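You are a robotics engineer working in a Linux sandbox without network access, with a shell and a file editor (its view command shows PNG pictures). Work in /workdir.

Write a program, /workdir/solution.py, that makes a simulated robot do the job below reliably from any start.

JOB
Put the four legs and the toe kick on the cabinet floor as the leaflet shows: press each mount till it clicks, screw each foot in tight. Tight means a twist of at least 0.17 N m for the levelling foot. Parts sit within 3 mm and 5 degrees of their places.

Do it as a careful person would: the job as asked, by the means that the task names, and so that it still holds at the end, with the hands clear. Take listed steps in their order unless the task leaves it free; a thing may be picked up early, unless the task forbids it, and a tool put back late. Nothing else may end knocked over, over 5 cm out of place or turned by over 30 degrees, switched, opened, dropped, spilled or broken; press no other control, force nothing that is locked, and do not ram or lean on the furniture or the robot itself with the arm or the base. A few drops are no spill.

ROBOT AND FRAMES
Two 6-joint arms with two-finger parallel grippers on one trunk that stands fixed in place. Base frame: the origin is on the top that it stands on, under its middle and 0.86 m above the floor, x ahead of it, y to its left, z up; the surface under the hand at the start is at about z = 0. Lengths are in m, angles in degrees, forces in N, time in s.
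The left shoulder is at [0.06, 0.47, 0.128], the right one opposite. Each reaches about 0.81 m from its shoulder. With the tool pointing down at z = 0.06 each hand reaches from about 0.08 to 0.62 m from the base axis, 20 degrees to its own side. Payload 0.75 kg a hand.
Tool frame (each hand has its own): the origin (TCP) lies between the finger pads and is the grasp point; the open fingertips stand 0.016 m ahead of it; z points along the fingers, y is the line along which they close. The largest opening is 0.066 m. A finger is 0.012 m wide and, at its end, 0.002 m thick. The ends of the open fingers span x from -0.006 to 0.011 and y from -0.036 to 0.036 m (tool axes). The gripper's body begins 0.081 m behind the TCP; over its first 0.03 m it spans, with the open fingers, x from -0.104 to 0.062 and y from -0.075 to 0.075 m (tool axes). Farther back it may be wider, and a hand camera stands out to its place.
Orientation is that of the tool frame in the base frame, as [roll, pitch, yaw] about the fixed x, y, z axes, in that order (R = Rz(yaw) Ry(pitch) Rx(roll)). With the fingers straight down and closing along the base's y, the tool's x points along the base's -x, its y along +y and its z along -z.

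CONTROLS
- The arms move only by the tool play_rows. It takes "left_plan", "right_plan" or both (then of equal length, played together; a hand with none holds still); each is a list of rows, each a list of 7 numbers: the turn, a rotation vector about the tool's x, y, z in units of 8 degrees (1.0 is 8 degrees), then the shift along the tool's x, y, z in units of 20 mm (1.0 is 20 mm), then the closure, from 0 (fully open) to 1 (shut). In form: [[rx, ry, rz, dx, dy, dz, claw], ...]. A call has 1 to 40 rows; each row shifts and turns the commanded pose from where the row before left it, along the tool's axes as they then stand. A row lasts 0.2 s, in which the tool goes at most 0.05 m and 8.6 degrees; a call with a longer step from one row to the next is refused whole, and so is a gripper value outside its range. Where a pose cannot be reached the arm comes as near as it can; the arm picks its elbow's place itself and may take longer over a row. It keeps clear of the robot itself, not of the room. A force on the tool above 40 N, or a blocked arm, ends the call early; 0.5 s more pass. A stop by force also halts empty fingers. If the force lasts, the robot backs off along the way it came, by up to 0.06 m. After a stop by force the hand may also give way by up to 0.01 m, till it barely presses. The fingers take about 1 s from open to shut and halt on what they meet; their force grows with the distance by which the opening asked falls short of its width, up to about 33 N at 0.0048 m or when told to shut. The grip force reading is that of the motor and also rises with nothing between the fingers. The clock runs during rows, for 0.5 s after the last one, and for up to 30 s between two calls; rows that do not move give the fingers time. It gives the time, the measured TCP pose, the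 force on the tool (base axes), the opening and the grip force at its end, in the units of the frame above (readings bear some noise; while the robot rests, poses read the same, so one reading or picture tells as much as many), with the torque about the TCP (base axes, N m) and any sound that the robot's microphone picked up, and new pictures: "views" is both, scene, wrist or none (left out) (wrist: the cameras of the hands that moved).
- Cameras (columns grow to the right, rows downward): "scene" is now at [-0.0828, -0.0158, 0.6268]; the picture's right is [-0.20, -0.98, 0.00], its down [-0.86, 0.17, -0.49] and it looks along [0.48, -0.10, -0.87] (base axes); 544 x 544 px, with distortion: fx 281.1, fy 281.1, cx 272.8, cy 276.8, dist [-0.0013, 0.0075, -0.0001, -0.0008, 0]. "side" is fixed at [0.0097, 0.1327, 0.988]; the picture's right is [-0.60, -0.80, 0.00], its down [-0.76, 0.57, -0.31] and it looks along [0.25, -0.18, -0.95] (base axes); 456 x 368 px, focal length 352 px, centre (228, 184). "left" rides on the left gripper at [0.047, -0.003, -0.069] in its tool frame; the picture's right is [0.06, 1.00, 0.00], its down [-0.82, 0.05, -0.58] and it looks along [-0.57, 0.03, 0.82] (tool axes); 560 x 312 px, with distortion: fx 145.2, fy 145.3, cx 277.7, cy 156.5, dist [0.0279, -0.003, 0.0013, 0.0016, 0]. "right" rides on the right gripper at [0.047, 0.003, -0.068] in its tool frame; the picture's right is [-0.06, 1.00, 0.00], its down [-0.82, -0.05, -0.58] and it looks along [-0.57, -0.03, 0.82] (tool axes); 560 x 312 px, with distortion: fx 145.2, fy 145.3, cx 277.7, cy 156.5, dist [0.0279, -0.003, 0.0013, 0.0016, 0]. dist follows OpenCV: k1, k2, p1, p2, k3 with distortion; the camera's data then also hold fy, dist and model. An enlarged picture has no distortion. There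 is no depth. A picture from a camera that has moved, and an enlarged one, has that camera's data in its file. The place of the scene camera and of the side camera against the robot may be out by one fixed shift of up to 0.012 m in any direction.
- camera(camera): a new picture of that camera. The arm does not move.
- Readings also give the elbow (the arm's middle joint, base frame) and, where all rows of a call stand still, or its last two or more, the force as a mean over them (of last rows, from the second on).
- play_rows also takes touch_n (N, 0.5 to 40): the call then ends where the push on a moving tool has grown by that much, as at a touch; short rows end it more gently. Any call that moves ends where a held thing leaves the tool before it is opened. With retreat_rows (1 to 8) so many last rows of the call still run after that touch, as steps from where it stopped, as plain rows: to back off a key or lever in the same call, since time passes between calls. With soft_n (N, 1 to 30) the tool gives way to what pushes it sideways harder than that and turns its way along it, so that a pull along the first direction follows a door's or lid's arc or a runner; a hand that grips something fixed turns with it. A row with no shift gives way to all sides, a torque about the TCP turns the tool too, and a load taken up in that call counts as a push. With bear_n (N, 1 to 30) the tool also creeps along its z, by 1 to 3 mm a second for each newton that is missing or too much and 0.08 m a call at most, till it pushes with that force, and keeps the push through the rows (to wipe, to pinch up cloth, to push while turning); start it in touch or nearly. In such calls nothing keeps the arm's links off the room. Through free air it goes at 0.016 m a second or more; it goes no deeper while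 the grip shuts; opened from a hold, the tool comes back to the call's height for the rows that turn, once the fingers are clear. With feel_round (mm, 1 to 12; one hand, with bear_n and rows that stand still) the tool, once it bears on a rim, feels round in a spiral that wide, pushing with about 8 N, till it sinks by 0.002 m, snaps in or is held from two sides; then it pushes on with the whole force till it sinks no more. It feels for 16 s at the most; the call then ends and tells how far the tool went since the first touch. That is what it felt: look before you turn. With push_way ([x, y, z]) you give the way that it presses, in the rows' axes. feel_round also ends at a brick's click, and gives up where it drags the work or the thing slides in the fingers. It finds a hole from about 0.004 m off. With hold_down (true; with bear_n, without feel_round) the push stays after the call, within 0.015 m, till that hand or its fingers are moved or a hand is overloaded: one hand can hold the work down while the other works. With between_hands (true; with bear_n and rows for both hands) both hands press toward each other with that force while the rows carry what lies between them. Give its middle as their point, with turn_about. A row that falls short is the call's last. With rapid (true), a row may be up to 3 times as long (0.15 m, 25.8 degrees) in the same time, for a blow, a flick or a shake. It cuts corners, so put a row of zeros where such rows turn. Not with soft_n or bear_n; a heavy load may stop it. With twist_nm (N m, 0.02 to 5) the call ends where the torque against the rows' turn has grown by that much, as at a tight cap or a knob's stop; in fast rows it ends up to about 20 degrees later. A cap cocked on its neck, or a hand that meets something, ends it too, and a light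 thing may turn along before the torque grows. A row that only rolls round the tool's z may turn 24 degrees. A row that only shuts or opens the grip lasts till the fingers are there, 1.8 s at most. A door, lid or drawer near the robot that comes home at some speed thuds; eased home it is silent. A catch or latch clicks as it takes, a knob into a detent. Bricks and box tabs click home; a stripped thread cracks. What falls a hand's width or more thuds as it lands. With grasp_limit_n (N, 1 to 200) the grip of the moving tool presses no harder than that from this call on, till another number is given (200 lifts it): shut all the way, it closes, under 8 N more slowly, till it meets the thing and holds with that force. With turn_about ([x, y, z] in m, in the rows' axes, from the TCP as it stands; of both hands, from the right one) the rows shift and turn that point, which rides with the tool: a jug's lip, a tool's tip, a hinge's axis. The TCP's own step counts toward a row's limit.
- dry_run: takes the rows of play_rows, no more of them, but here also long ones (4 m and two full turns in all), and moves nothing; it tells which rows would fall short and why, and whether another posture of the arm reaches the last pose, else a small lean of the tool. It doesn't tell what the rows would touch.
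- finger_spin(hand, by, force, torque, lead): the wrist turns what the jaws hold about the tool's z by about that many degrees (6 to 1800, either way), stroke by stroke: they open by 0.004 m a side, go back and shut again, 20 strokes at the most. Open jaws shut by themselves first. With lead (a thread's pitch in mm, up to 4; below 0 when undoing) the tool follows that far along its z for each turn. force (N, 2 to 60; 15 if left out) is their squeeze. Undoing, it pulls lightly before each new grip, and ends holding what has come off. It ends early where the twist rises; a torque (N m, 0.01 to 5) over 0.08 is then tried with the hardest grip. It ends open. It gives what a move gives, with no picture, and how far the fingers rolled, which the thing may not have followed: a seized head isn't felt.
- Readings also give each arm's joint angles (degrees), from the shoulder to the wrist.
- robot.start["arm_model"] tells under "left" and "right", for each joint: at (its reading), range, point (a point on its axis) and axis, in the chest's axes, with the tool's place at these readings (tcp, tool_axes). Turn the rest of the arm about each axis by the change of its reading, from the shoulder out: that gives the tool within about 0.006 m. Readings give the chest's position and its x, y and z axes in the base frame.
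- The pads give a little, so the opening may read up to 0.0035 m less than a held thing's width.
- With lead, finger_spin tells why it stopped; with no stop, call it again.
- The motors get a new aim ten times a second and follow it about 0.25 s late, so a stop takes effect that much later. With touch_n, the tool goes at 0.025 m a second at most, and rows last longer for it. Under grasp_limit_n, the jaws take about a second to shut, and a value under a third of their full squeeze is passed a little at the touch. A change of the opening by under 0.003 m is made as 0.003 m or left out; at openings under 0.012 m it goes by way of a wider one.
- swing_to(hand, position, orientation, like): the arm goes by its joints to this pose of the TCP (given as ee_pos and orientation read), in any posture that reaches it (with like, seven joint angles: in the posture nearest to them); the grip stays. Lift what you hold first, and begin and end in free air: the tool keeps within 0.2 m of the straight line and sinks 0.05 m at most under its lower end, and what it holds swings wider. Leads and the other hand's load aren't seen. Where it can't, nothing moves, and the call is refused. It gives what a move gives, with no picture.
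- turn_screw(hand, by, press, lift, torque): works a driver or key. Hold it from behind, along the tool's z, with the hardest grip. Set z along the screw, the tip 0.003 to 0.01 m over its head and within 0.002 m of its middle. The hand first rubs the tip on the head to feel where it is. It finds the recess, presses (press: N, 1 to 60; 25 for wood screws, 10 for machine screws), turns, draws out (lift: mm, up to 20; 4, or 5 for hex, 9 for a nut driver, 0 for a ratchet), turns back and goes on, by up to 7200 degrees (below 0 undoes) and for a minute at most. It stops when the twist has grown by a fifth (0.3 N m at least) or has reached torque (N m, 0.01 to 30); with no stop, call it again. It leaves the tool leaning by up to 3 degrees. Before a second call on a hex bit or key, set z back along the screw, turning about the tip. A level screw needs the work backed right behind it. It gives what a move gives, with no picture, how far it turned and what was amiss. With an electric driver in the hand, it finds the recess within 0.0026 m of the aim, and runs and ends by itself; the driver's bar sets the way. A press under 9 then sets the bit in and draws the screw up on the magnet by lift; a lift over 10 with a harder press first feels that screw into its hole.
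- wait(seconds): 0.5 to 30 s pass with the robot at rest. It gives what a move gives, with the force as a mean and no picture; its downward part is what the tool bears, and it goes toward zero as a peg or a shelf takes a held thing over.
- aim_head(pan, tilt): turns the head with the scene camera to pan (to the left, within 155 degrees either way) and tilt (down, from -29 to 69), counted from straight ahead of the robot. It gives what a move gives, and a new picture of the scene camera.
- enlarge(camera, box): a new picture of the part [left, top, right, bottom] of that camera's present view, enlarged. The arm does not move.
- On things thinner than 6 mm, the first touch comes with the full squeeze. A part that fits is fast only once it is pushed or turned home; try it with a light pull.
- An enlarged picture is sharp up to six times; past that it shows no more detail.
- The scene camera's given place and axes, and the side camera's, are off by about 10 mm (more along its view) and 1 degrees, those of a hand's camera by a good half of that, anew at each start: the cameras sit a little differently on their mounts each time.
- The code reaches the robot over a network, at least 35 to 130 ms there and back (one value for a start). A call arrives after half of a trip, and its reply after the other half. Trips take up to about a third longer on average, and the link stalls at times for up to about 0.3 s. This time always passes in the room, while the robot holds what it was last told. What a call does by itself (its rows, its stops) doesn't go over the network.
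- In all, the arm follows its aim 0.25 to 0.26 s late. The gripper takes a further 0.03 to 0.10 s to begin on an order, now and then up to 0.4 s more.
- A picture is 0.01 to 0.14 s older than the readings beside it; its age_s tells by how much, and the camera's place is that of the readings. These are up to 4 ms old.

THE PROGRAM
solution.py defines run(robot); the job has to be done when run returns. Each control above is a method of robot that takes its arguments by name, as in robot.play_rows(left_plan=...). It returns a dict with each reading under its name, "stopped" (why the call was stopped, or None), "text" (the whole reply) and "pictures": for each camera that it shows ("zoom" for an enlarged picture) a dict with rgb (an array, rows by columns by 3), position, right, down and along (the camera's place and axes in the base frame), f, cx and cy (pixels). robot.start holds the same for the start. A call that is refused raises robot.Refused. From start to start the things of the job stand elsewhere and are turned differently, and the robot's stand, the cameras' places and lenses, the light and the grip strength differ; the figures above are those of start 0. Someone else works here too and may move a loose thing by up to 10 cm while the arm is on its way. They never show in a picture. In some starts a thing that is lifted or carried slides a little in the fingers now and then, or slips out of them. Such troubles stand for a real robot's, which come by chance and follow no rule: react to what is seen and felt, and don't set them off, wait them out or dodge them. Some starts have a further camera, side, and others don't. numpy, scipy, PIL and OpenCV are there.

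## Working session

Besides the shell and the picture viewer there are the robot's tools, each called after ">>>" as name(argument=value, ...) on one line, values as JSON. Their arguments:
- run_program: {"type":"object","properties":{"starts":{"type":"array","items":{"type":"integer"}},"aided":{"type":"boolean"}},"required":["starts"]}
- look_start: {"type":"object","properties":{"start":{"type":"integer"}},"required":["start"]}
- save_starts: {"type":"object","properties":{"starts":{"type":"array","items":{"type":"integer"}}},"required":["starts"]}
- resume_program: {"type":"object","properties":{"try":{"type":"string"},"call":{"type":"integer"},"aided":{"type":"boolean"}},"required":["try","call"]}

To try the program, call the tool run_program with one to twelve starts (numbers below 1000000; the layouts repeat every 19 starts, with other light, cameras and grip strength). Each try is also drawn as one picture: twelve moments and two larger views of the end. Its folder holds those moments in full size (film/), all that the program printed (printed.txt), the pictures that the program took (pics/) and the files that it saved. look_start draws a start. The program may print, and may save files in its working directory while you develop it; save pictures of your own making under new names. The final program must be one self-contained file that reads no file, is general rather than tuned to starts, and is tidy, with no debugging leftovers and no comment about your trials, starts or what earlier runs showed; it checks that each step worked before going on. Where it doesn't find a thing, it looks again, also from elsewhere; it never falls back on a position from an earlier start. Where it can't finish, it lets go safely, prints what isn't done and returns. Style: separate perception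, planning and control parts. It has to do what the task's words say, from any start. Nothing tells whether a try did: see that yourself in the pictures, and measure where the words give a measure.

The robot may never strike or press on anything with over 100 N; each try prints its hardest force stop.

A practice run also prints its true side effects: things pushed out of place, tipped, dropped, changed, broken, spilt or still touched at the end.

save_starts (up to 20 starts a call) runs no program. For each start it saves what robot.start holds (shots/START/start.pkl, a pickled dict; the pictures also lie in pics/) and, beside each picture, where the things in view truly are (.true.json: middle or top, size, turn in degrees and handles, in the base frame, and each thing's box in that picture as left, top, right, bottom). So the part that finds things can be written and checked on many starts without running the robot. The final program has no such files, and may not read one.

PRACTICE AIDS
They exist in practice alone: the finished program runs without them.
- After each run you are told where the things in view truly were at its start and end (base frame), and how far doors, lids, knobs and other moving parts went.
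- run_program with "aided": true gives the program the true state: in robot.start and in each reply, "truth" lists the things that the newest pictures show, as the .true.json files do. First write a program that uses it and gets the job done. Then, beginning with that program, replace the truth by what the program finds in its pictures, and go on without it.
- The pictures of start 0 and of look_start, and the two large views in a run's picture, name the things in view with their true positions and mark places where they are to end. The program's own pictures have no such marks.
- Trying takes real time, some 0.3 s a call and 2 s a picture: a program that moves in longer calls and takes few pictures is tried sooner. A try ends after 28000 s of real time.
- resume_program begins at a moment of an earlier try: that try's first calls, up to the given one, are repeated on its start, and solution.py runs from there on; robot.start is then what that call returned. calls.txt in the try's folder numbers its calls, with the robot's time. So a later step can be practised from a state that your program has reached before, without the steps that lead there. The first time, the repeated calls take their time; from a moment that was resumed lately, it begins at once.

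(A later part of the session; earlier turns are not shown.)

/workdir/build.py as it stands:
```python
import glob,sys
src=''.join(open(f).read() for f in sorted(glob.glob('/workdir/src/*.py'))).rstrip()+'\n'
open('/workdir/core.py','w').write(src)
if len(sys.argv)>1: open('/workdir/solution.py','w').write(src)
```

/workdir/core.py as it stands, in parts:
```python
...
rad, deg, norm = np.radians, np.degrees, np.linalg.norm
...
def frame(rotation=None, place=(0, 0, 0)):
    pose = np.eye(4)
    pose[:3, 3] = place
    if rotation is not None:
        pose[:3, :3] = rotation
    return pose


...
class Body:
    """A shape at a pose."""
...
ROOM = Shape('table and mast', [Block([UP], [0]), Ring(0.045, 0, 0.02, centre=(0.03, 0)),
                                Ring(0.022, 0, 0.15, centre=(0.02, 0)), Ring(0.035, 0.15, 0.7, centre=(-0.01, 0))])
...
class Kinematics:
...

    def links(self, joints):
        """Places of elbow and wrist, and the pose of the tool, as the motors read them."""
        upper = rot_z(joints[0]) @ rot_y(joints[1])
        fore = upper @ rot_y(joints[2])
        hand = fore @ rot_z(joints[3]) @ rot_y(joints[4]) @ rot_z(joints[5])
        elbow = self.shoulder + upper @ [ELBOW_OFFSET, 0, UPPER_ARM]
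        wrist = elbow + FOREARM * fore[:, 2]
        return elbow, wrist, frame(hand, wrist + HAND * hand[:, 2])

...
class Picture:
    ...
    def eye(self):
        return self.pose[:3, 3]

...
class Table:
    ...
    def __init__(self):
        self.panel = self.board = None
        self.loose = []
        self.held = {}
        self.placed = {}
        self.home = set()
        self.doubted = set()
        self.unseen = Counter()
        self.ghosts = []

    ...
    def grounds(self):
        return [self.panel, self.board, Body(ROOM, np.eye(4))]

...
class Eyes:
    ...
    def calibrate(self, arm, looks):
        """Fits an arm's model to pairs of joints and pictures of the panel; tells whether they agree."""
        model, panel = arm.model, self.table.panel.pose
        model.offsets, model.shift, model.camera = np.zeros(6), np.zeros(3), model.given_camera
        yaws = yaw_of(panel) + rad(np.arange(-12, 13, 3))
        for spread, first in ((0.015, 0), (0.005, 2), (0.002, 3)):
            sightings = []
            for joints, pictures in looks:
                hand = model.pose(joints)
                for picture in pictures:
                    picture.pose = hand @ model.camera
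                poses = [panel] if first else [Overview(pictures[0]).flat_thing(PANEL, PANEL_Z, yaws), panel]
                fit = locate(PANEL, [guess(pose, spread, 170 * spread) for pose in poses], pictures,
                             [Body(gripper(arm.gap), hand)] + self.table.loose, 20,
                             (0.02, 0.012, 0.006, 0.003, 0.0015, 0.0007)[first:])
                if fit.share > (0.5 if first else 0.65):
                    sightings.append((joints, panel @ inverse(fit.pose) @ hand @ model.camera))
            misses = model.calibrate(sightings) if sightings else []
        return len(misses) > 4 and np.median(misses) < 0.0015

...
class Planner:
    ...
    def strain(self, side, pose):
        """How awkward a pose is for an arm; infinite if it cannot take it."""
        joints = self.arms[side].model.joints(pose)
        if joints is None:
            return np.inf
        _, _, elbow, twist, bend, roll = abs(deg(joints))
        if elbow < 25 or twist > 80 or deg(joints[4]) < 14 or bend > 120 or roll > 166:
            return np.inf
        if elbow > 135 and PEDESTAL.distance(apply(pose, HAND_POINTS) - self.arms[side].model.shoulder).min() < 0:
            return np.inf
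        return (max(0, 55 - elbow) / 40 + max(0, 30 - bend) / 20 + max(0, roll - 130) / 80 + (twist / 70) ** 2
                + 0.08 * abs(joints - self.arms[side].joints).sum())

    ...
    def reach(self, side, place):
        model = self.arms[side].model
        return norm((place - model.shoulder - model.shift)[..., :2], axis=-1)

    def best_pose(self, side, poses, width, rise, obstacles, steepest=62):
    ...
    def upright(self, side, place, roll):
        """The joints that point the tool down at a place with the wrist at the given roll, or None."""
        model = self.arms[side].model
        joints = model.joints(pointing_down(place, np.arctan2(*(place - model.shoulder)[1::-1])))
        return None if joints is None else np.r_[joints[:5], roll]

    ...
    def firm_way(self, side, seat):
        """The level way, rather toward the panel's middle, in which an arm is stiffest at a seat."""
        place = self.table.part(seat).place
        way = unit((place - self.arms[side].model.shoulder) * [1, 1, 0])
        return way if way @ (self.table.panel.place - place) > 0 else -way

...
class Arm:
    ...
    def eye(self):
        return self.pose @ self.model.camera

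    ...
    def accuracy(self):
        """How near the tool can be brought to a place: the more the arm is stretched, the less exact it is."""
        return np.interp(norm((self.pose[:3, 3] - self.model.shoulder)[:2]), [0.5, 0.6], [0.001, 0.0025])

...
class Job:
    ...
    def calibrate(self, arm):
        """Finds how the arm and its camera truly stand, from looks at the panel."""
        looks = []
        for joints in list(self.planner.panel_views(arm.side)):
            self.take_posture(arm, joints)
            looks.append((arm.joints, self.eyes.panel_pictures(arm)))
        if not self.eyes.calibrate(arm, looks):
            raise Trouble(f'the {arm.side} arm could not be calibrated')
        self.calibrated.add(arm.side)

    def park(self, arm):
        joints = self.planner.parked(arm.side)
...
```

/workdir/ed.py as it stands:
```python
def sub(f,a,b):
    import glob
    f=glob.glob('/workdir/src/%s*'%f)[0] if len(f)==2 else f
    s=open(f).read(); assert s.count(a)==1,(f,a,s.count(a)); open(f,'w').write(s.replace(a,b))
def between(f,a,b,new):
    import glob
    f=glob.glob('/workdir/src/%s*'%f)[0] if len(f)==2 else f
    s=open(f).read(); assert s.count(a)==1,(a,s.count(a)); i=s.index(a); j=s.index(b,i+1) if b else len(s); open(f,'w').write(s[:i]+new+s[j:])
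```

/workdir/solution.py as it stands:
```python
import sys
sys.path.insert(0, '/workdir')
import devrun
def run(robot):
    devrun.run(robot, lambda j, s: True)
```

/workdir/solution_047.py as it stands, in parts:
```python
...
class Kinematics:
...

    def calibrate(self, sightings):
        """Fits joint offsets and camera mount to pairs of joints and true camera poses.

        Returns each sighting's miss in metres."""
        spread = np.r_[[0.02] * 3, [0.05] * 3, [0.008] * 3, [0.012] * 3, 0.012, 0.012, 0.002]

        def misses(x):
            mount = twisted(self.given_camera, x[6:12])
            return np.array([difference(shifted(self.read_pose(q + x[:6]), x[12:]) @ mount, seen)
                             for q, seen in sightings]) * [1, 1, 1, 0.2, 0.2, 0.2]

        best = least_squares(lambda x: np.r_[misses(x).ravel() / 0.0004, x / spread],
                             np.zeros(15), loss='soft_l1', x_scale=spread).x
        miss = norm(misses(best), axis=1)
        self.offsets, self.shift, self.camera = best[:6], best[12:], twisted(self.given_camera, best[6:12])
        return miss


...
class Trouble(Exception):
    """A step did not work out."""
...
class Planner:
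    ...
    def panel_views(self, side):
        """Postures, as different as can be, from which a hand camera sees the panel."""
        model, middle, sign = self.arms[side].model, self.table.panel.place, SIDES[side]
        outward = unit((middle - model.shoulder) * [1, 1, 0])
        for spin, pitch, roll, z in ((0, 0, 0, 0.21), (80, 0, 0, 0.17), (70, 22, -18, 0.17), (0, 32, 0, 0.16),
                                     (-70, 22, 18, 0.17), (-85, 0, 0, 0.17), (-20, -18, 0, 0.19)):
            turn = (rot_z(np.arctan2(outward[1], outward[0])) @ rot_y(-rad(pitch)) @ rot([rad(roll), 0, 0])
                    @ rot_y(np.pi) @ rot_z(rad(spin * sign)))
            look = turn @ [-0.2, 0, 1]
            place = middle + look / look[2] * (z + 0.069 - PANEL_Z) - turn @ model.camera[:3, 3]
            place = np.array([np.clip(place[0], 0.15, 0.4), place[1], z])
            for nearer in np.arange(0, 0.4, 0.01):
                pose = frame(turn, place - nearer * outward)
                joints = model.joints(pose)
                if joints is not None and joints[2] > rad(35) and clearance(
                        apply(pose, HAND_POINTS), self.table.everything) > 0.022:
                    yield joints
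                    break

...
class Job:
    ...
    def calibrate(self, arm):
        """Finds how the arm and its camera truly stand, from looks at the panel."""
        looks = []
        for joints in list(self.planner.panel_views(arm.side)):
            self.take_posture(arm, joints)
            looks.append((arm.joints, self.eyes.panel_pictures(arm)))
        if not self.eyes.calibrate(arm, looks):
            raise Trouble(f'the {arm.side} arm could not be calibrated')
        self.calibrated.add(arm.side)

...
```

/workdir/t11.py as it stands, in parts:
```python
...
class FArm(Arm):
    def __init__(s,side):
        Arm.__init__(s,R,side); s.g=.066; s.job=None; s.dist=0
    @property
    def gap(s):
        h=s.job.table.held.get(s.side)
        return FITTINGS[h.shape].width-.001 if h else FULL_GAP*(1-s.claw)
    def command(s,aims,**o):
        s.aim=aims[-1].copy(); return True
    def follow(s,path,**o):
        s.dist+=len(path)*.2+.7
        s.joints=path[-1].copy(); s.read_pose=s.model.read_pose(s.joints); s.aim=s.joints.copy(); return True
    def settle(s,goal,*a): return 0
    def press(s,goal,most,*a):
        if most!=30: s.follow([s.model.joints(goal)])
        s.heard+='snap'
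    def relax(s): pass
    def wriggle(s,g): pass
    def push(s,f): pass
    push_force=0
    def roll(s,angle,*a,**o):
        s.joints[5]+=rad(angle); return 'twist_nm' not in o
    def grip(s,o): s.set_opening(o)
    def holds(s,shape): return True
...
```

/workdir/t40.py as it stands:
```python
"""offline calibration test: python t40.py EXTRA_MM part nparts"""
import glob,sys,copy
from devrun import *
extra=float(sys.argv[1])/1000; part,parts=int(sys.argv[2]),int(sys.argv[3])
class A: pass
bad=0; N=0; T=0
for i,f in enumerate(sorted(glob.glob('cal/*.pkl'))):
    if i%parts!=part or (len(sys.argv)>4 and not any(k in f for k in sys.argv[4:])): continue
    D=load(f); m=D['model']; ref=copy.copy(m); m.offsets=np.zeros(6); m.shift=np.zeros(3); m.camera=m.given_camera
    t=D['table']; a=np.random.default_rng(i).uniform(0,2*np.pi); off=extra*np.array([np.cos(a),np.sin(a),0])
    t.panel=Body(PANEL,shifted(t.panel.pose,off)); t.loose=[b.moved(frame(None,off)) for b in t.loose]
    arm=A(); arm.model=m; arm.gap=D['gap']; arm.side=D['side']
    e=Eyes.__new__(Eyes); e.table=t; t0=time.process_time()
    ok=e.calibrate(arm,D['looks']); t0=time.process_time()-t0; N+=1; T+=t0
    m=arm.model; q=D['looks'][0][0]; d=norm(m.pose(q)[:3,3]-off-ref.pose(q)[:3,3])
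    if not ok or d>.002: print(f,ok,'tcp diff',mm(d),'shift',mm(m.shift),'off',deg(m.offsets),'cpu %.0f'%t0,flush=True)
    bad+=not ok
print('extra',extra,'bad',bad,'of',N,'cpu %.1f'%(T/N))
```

```bash
cd /workdir; export OMP_NUM_THREADS=1; cat > e23.py <<'E'
from ed import *
sub('30','''    def links(self, joints):
''','''    @property
    def root(self):
        """The shoulder's place among the things as the head camera sees them."""
        return self.shoulder + self.shift

    def links(self, joints):
''')
sub('60','self.arms[side].model.shoulder).min()','self.arms[side].model.root).min()')
sub('60','''        model = self.arms[side].model
        return norm((place - model.shoulder - model.shift)[..., :2], axis=-1)
''','''        return norm((place - self.arms[side].model.root)[..., :2], axis=-1)
''')
sub('60','(place - model.shoulder)[1::-1]','(place - model.root)[1::-1]')
sub('60','(place - self.arms[side].model.shoulder) *','(place - self.arms[side].model.root) *')
sub('70','self.model.shoulder)[:2]','self.model.root)[:2]')
sub('55','''        self.panel = self.board = None
''','''        self.panel = self.board = None
        self.room = Body(ROOM, np.eye(4))
''')
sub('55','self.board, Body(ROOM, np.eye(4))]','self.board, self.room]')
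sub('80','''        self.calibrated.add(arm.side)
''','''        self.calibrated.add(arm.side)
        self.table.room = Body(ROOM, frame(None, arm.model.shift * [1, 1, 0]))
''')
E
python e23.py; python build.py; grep -n "shoulder\|\.root" src/*.py | cut -c1-150; sed -n 1,30p t11.py; grep -n "def parked" -A8 src/60*; grep -n "def panel_track" -B1 -A45 src/60*
```

```text
src/30_kinematics.py:15:        self.shoulder = np.array([0.06, -0.47 * SIDES[side], 0.128])
src/30_kinematics.py:22:        """The shoulder's place among the things as the head camera sees them."""
src/30_kinematics.py:23:        return self.shoulder + self.shift
src/30_kinematics.py:30:        elbow = self.shoulder + upper @ [ELBOW_OFFSET, 0, UPPER_ARM]
src/30_kinematics.py:39:        wrist = pose[:3, 3] - HAND * pose[:3, 2] - self.shoulder
src/30_kinematics.py:46:        shoulder = (np.arctan2(np.hypot(wrist[0], wrist[1]), wrist[2]) - bend
src/30_kinematics.py:48:        rest = (rot_z(waist) @ rot_y(shoulder + elbow + bend)).T @ pose[:3, :3]
src/30_kinematics.py:50:        return np.array([waist, shoulder, elbow + bend, np.arctan2(flip * rest[1, 2], flip * rest[0, 2]),
src/60_planning.py:14:# The room round its own shoulder that an arm keeps its hand out of.
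src/60_planning.py:67:    """A joint path that eases in and out, while the shoulder lifts the arm by the bump on the way."""
src/60_planning.py:95:        if elbow > 135 and PEDESTAL.distance(apply(pose, HAND_POINTS) - self.arms[side].model.root).min() < 0:
src/60_planning.py:108:        return norm((place - self.arms[side].model.root)[..., :2], axis=-1)
src/60_planning.py:244:        joints = model.joints(pointing_down(place, np.arctan2(*(place - model.root)[1::-1])))
src/60_planning.py:257:        way = unit((place - self.arms[side].model.root) * [1, 1, 0])
src/60_planning.py:312:        """The least lift of the shoulder that keeps the hand and its load clear on the way to a posture."""
src/60_planning.py:338:        outward = unit((middle - model.shoulder) * [1, 1, 0])
src/70_arm.py:56:        return np.interp(norm((self.pose[:3, 3] - self.model.root)[:2]), [0.5, 0.6], [0.001, 0.0025])
from dev import *
import core,time,sys
SH={s.name:s for s in FITTINGS}
st=pickle.load(open('shots/0/start.pkl','rb'))
class R:
    start=st
    class Refused(Exception): pass
class FArm(Arm):
    def __init__(s,side):
        Arm.__init__(s,R,side); s.g=.066; s.job=None; s.dist=0
    @property
    def gap(s):
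        h=s.job.table.held.get(s.side)
        return FITTINGS[h.shape].width-.001 if h else FULL_GAP*(1-s.claw)
    def command(s,aims,**o):
        s.aim=aims[-1].copy(); return True
    def follow(s,path,**o):
        s.dist+=len(path)*.2+.7
        s.joints=path[-1].copy(); s.read_pose=s.model.read_pose(s.joints); s.aim=s.joints.copy(); return True
    def settle(s,goal,*a): return 0
    def press(s,goal,most,*a):
        if most!=30: s.follow([s.model.joints(goal)])
        s.heard+='snap'
    def relax(s): pass
    def wriggle(s,g): pass
    def push(s,f): pass
    push_force=0
    def roll(s,angle,*a,**o):
        s.joints[5]+=rad(angle); return 'twist_nm' not in o
    def grip(s,o): s.set_opening(o)
331:    def parked(self, side):
332-        sign = SIDES[side]
333-        return self.arms[side].model.read_joints(pointing_down([0.24, -0.42 * sign, 0.28], rad(16) * sign))
334-
335-    def panel_views(self, side):
336-        """Postures, as different as can be, from which a hand camera sees the panel."""
337-        model, middle, sign = self.arms[side].model, self.table.panel.place, SIDES[side]
338-        outward = unit((middle - model.shoulder) * [1, 1, 0])
339-        for spin, pitch, roll, z in ((0, 0, 0, 0.21), (80, 0, 0, 0.17), (70, 22, -18, 0.17), (0, 32, 0, 0.16),
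386-
387:    def panel_track(self):
388-        """The room that the panel needs to be shifted."""
389-        shift = self.panel_shift()
390-        if shift is None:
391-            return []
392-        room = Shape('track', [Block.box([*-PANEL.HALF - 0.012, -0.02], [*PANEL.HALF + 0.012, 0.2])])
393-        return [Body(room, shifted(self.table.panel.pose, shift * share)) for share in (0.4, 0.8, 1.1)]
394-
395-
```

```bash
cd /workdir; export OMP_NUM_THREADS=1; cat > e24.py <<'E'
from ed import *
sub('55','''        model.offsets, model.shift, model.camera = np.zeros(6), np.zeros(3), model.given_camera
''','')
sub('30','''    def calibrate(self, sightings):
''','''    def forget(self):
        self.offsets, self.shift, self.camera = np.zeros(6), np.zeros(3), self.given_camera

    def calibrate(self, sightings):
''')
sub('80','''looks):
            raise Trouble(f'the {arm.side} arm could''','''looks):
            arm.model.forget()
            raise Trouble(f'the {arm.side} arm could''')
sub('60','''a hand camera sees the panel."""
''','''a hand camera sees the panel; others after a failure."""
''')
sub('60','''            look = turn @ [-0.2, 0, 1]
''','''            look, z = turn @ [-0.2, 0, 1], z + 0.015 * (len(self.failed) % 4)
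''')
sub('60','(middle - model.shoulder)','(middle - model.root)')
E
python e24.py; python build.py x; diff solution_047.py solution.py; awk 'length>120' solution.py | wc -l; python -m pyflakes solution.py 2>&1 | head; sed -n 30,80p t11.py | cut -c1-170
```

```text
480a481,485
>     @property
>     def root(self):
>         """The shoulder's place among the things as the head camera sees them."""
>         return self.shoulder + self.shift
> 
520a526,528
>     def forget(self):
>         self.offsets, self.shift, self.camera = np.zeros(6), np.zeros(3), self.given_camera
> 
1003a1012
>         self.room = Body(ROOM, np.eye(4))
1014c1023
<         return [self.panel, self.board, Body(ROOM, np.eye(4))]
---
>         return [self.panel, self.board, self.room]
1228a1238
>         yaws = yaw_of(panel) + rad(np.arange(-12, 13, 3))
1235c1245,1246
<                 fit = locate(PANEL, [guess(panel, spread, 170 * spread)], pictures,
---
>                 poses = [panel] if first else [Overview(pictures[0]).flat_thing(PANEL, PANEL_Z, yaws), panel]
>                 fit = locate(PANEL, [guess(pose, spread, 170 * spread) for pose in poses], pictures,
1238c1249
<                 if fit.share > 0.5:
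---
>                 if fit.share > (0.5 if first else 0.65):
1401c1412
<         if elbow > 135 and PEDESTAL.distance(apply(pose, HAND_POINTS) - self.arms[side].model.shoulder).min() < 0:
---
>         if elbow > 135 and PEDESTAL.distance(apply(pose, HAND_POINTS) - self.arms[side].model.root).min() < 0:
1414,1415c1425
<         model = self.arms[side].model
<         return norm((place - model.shoulder - model.shift)[..., :2], axis=-1)
---
>         return norm((place - self.arms[side].model.root)[..., :2], axis=-1)
1551c1561
<         joints = model.joints(pointing_down(place, np.arctan2(*(place - model.shoulder)[1::-1])))
---
>         joints = model.joints(pointing_down(place, np.arctan2(*(place - model.root)[1::-1])))
1564c1574
<         way = unit((place - self.arms[side].model.shoulder) * [1, 1, 0])
---
>         way = unit((place - self.arms[side].model.root) * [1, 1, 0])
1643c1653
<         """Postures, as different as can be, from which a hand camera sees the panel."""
---
>         """Postures, as different as can be, from which a hand camera sees the panel; others after a failure."""
1645c1655
<         outward = unit((middle - model.shoulder) * [1, 1, 0])
---
>         outward = unit((middle - model.root) * [1, 1, 0])
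1650c1660
<             look = turn @ [-0.2, 0, 1]
---
>             look, z = turn @ [-0.2, 0, 1], z + 0.015 * (len(self.failed) % 4)
1758c1768
<         return np.interp(norm((self.pose[:3, 3] - self.model.shoulder)[:2]), [0.5, 0.6], [0.001, 0.0025])
---
>         return np.interp(norm((self.pose[:3, 3] - self.model.root)[:2]), [0.5, 0.6], [0.001, 0.0025])
2040a2051
>             arm.model.forget()
2042a2054
>         self.table.room = Body(ROOM, frame(None, arm.model.shift * [1, 1, 0]))
0
python3.13: No module named pyflakes
    def grip(s,o): s.set_opening(o)
    def holds(s,shape): return True
class FEyes:
    def __getattr__(s,n): return lambda *a,**k: True
class FJob(Job):
    def __init__(s,k):
        s.failures=Trouble,R.Refused; s.fumbles=0; s.attempt=Move(); s.arms={h:FArm(h) for h in SIDES}; s.table=t=Table(); s.eyes=FEyes(); s.planner=Planner(t,s.arms); s.
        for a in s.arms.values(): a.job=s
        Tp,B,L=pickle.load(open('lay/%d.pkl'%k,'rb')); t.panel=Body(PANEL,Tp); t.board=Body(BOARD,B); t.loose=[Body(SH[n],p) for n,p in L]
        s.log=[]
        print(k,'views',[len(list(s.planner.panel_views(h))) for h in SIDES],'shift',s.planner.panel_shift())
    def pick(s,b,seats):
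        t0=time.process_time(); m=s.planner.pick(b,seats); dt=time.process_time()-t0
        s.log.append('%s:%s%.1f/%d°(%.1fs)'%(b[0].shape.name[:1 if b[0].shape is not KICK else 5] if b else '-',m.side and m.side[0],m.cost,180-tilt_of(m.pose) if m.side 
        Job.pick(s,b,seats)
    def set_down(s,a,m):
        s.log.append('DOWN%d°'%tilt_of(m.pose@s.table.held[a.side].pose)); Job.set_down(s,a,m)
    def insert(s,a,m):
        s.log.append('>%d/%d°'%(m.aim.hole,180-tilt_of(m.pose))); Job.insert(s,a,m)
    def screw_in(s,seat):
        side,f,n=s.planner.stroke(seat); s.log.append('S%s%d'%(side[0],n)); Job.screw_in(s,seat)
    def shift_panel(s):
        s.log.append('SHIFT'); Job.shift_panel(s)
if __name__=='__main__':
  for k in [int(x) for x in sys.argv[1:]]:
    t0=time.process_time(); j=FJob(k)
    import io,contextlib
    b=io.StringIO()
    with contextlib.redirect_stdout(b): j.run()
    out=[l for l in b.getvalue().splitlines() if not l.endswith('done')]
    print('  ',' '.join(j.log)); print('   cpu %.0f move %.0f'%(time.process_time()-t0,sum(a.dist for a in j.arms.values())),out[:2],out[-3:] if len(out)>2 else '',flush=
```

```bash
cd /workdir; export OMP_NUM_THREADS=1; (python t11.py 0 2 4 6 8 10 12 14 16 18 > o0.txt 2>&1 & python t11.py 1 3 5 7 9 11 13 15 17 > o1.txt 2>&1; wait); grep -h "cpu\|views\|Error" o0.txt o1.txt | paste - - | cut -c1-200; python t40.py 30 0 6; cp solution.py solution_049.py; rm -rf src_049; cp -r src src_049
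```

```text
0 views [7, 7] shift None	   cpu 83 move 397 [] 
2 views [7, 7] shift None	   cpu 42 move 384 [] 
4 views [7, 7] shift None	   cpu 41 move 374 [] 
6 views [7, 7] shift None	   cpu 42 move 416 [] 
8 views [7, 7] shift None	   cpu 34 move 368 [] 
10 views [7, 7] shift None	   cpu 107 move 455 [] 
12 views [7, 7] shift None	   cpu 36 move 373 [] 
14 views [7, 7] shift None	   cpu 33 move 353 [] 
16 views [7, 7] shift None	   cpu 34 move 383 [] 
18 views [7, 7] shift [-0.01 -0.02  0.  ]	   cpu 53 move 434 [] 
1 views [7, 7] shift [0.04 0.01 0.  ]	   cpu 36 move 407 [] 
3 views [7, 7] shift None	   cpu 52 move 376 [] 
5 views [7, 7] shift None	   cpu 29 move 363 [] 
7 views [7, 7] shift None	   cpu 34 move 363 [] 
9 views [7, 7] shift [0.1  0.08 0.  ]	   cpu 108 move 545 [] 
11 views [7, 7] shift None	   cpu 33 move 364 [] 
13 views [7, 7] shift None	   cpu 90 move 406 [] 
15 views [7, 7] shift None	   cpu 61 move 411 [] 
17 views [7, 7] shift [-0.02  0.04  0.  ]	   cpu 51 move 445 [] 
Still running in the background as job /tmp/bash_jobs.1000/178bf1fcf752 (pid 17224).
```

```bash
cd /workdir; J=/tmp/bash_jobs.1000/178bf1fcf752; cat $J/rc 2>/dev/null; tail -n 6 $J/stdout; cat $J/stderr; ls -la solution.py solution_049.py; cmp solution.py solution_049.py && echo same; ls -d runs/049* 2>/dev/null
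```

```text
0
13 views [7, 7] shift None	   cpu 90 move 406 [] 
15 views [7, 7] shift None	   cpu 61 move 411 [] 
17 views [7, 7] shift [-0.02  0.04  0.  ]	   cpu 51 move 445 [] 
cal/301_left.pkl True tcp diff 42.0 shift [41.9  9.8  0.5] off [ 1.2 -0.2  0.2 -4.2  1.4  3.2] cpu 3
extra 0.03 bad 0 of 13 cpu 4.9
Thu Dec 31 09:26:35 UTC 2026
-rw-r--r-- 1 agent agent 119538 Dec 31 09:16 solution.py
-rw-r--r-- 1 agent agent 119538 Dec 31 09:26 solution_049.py
same
```

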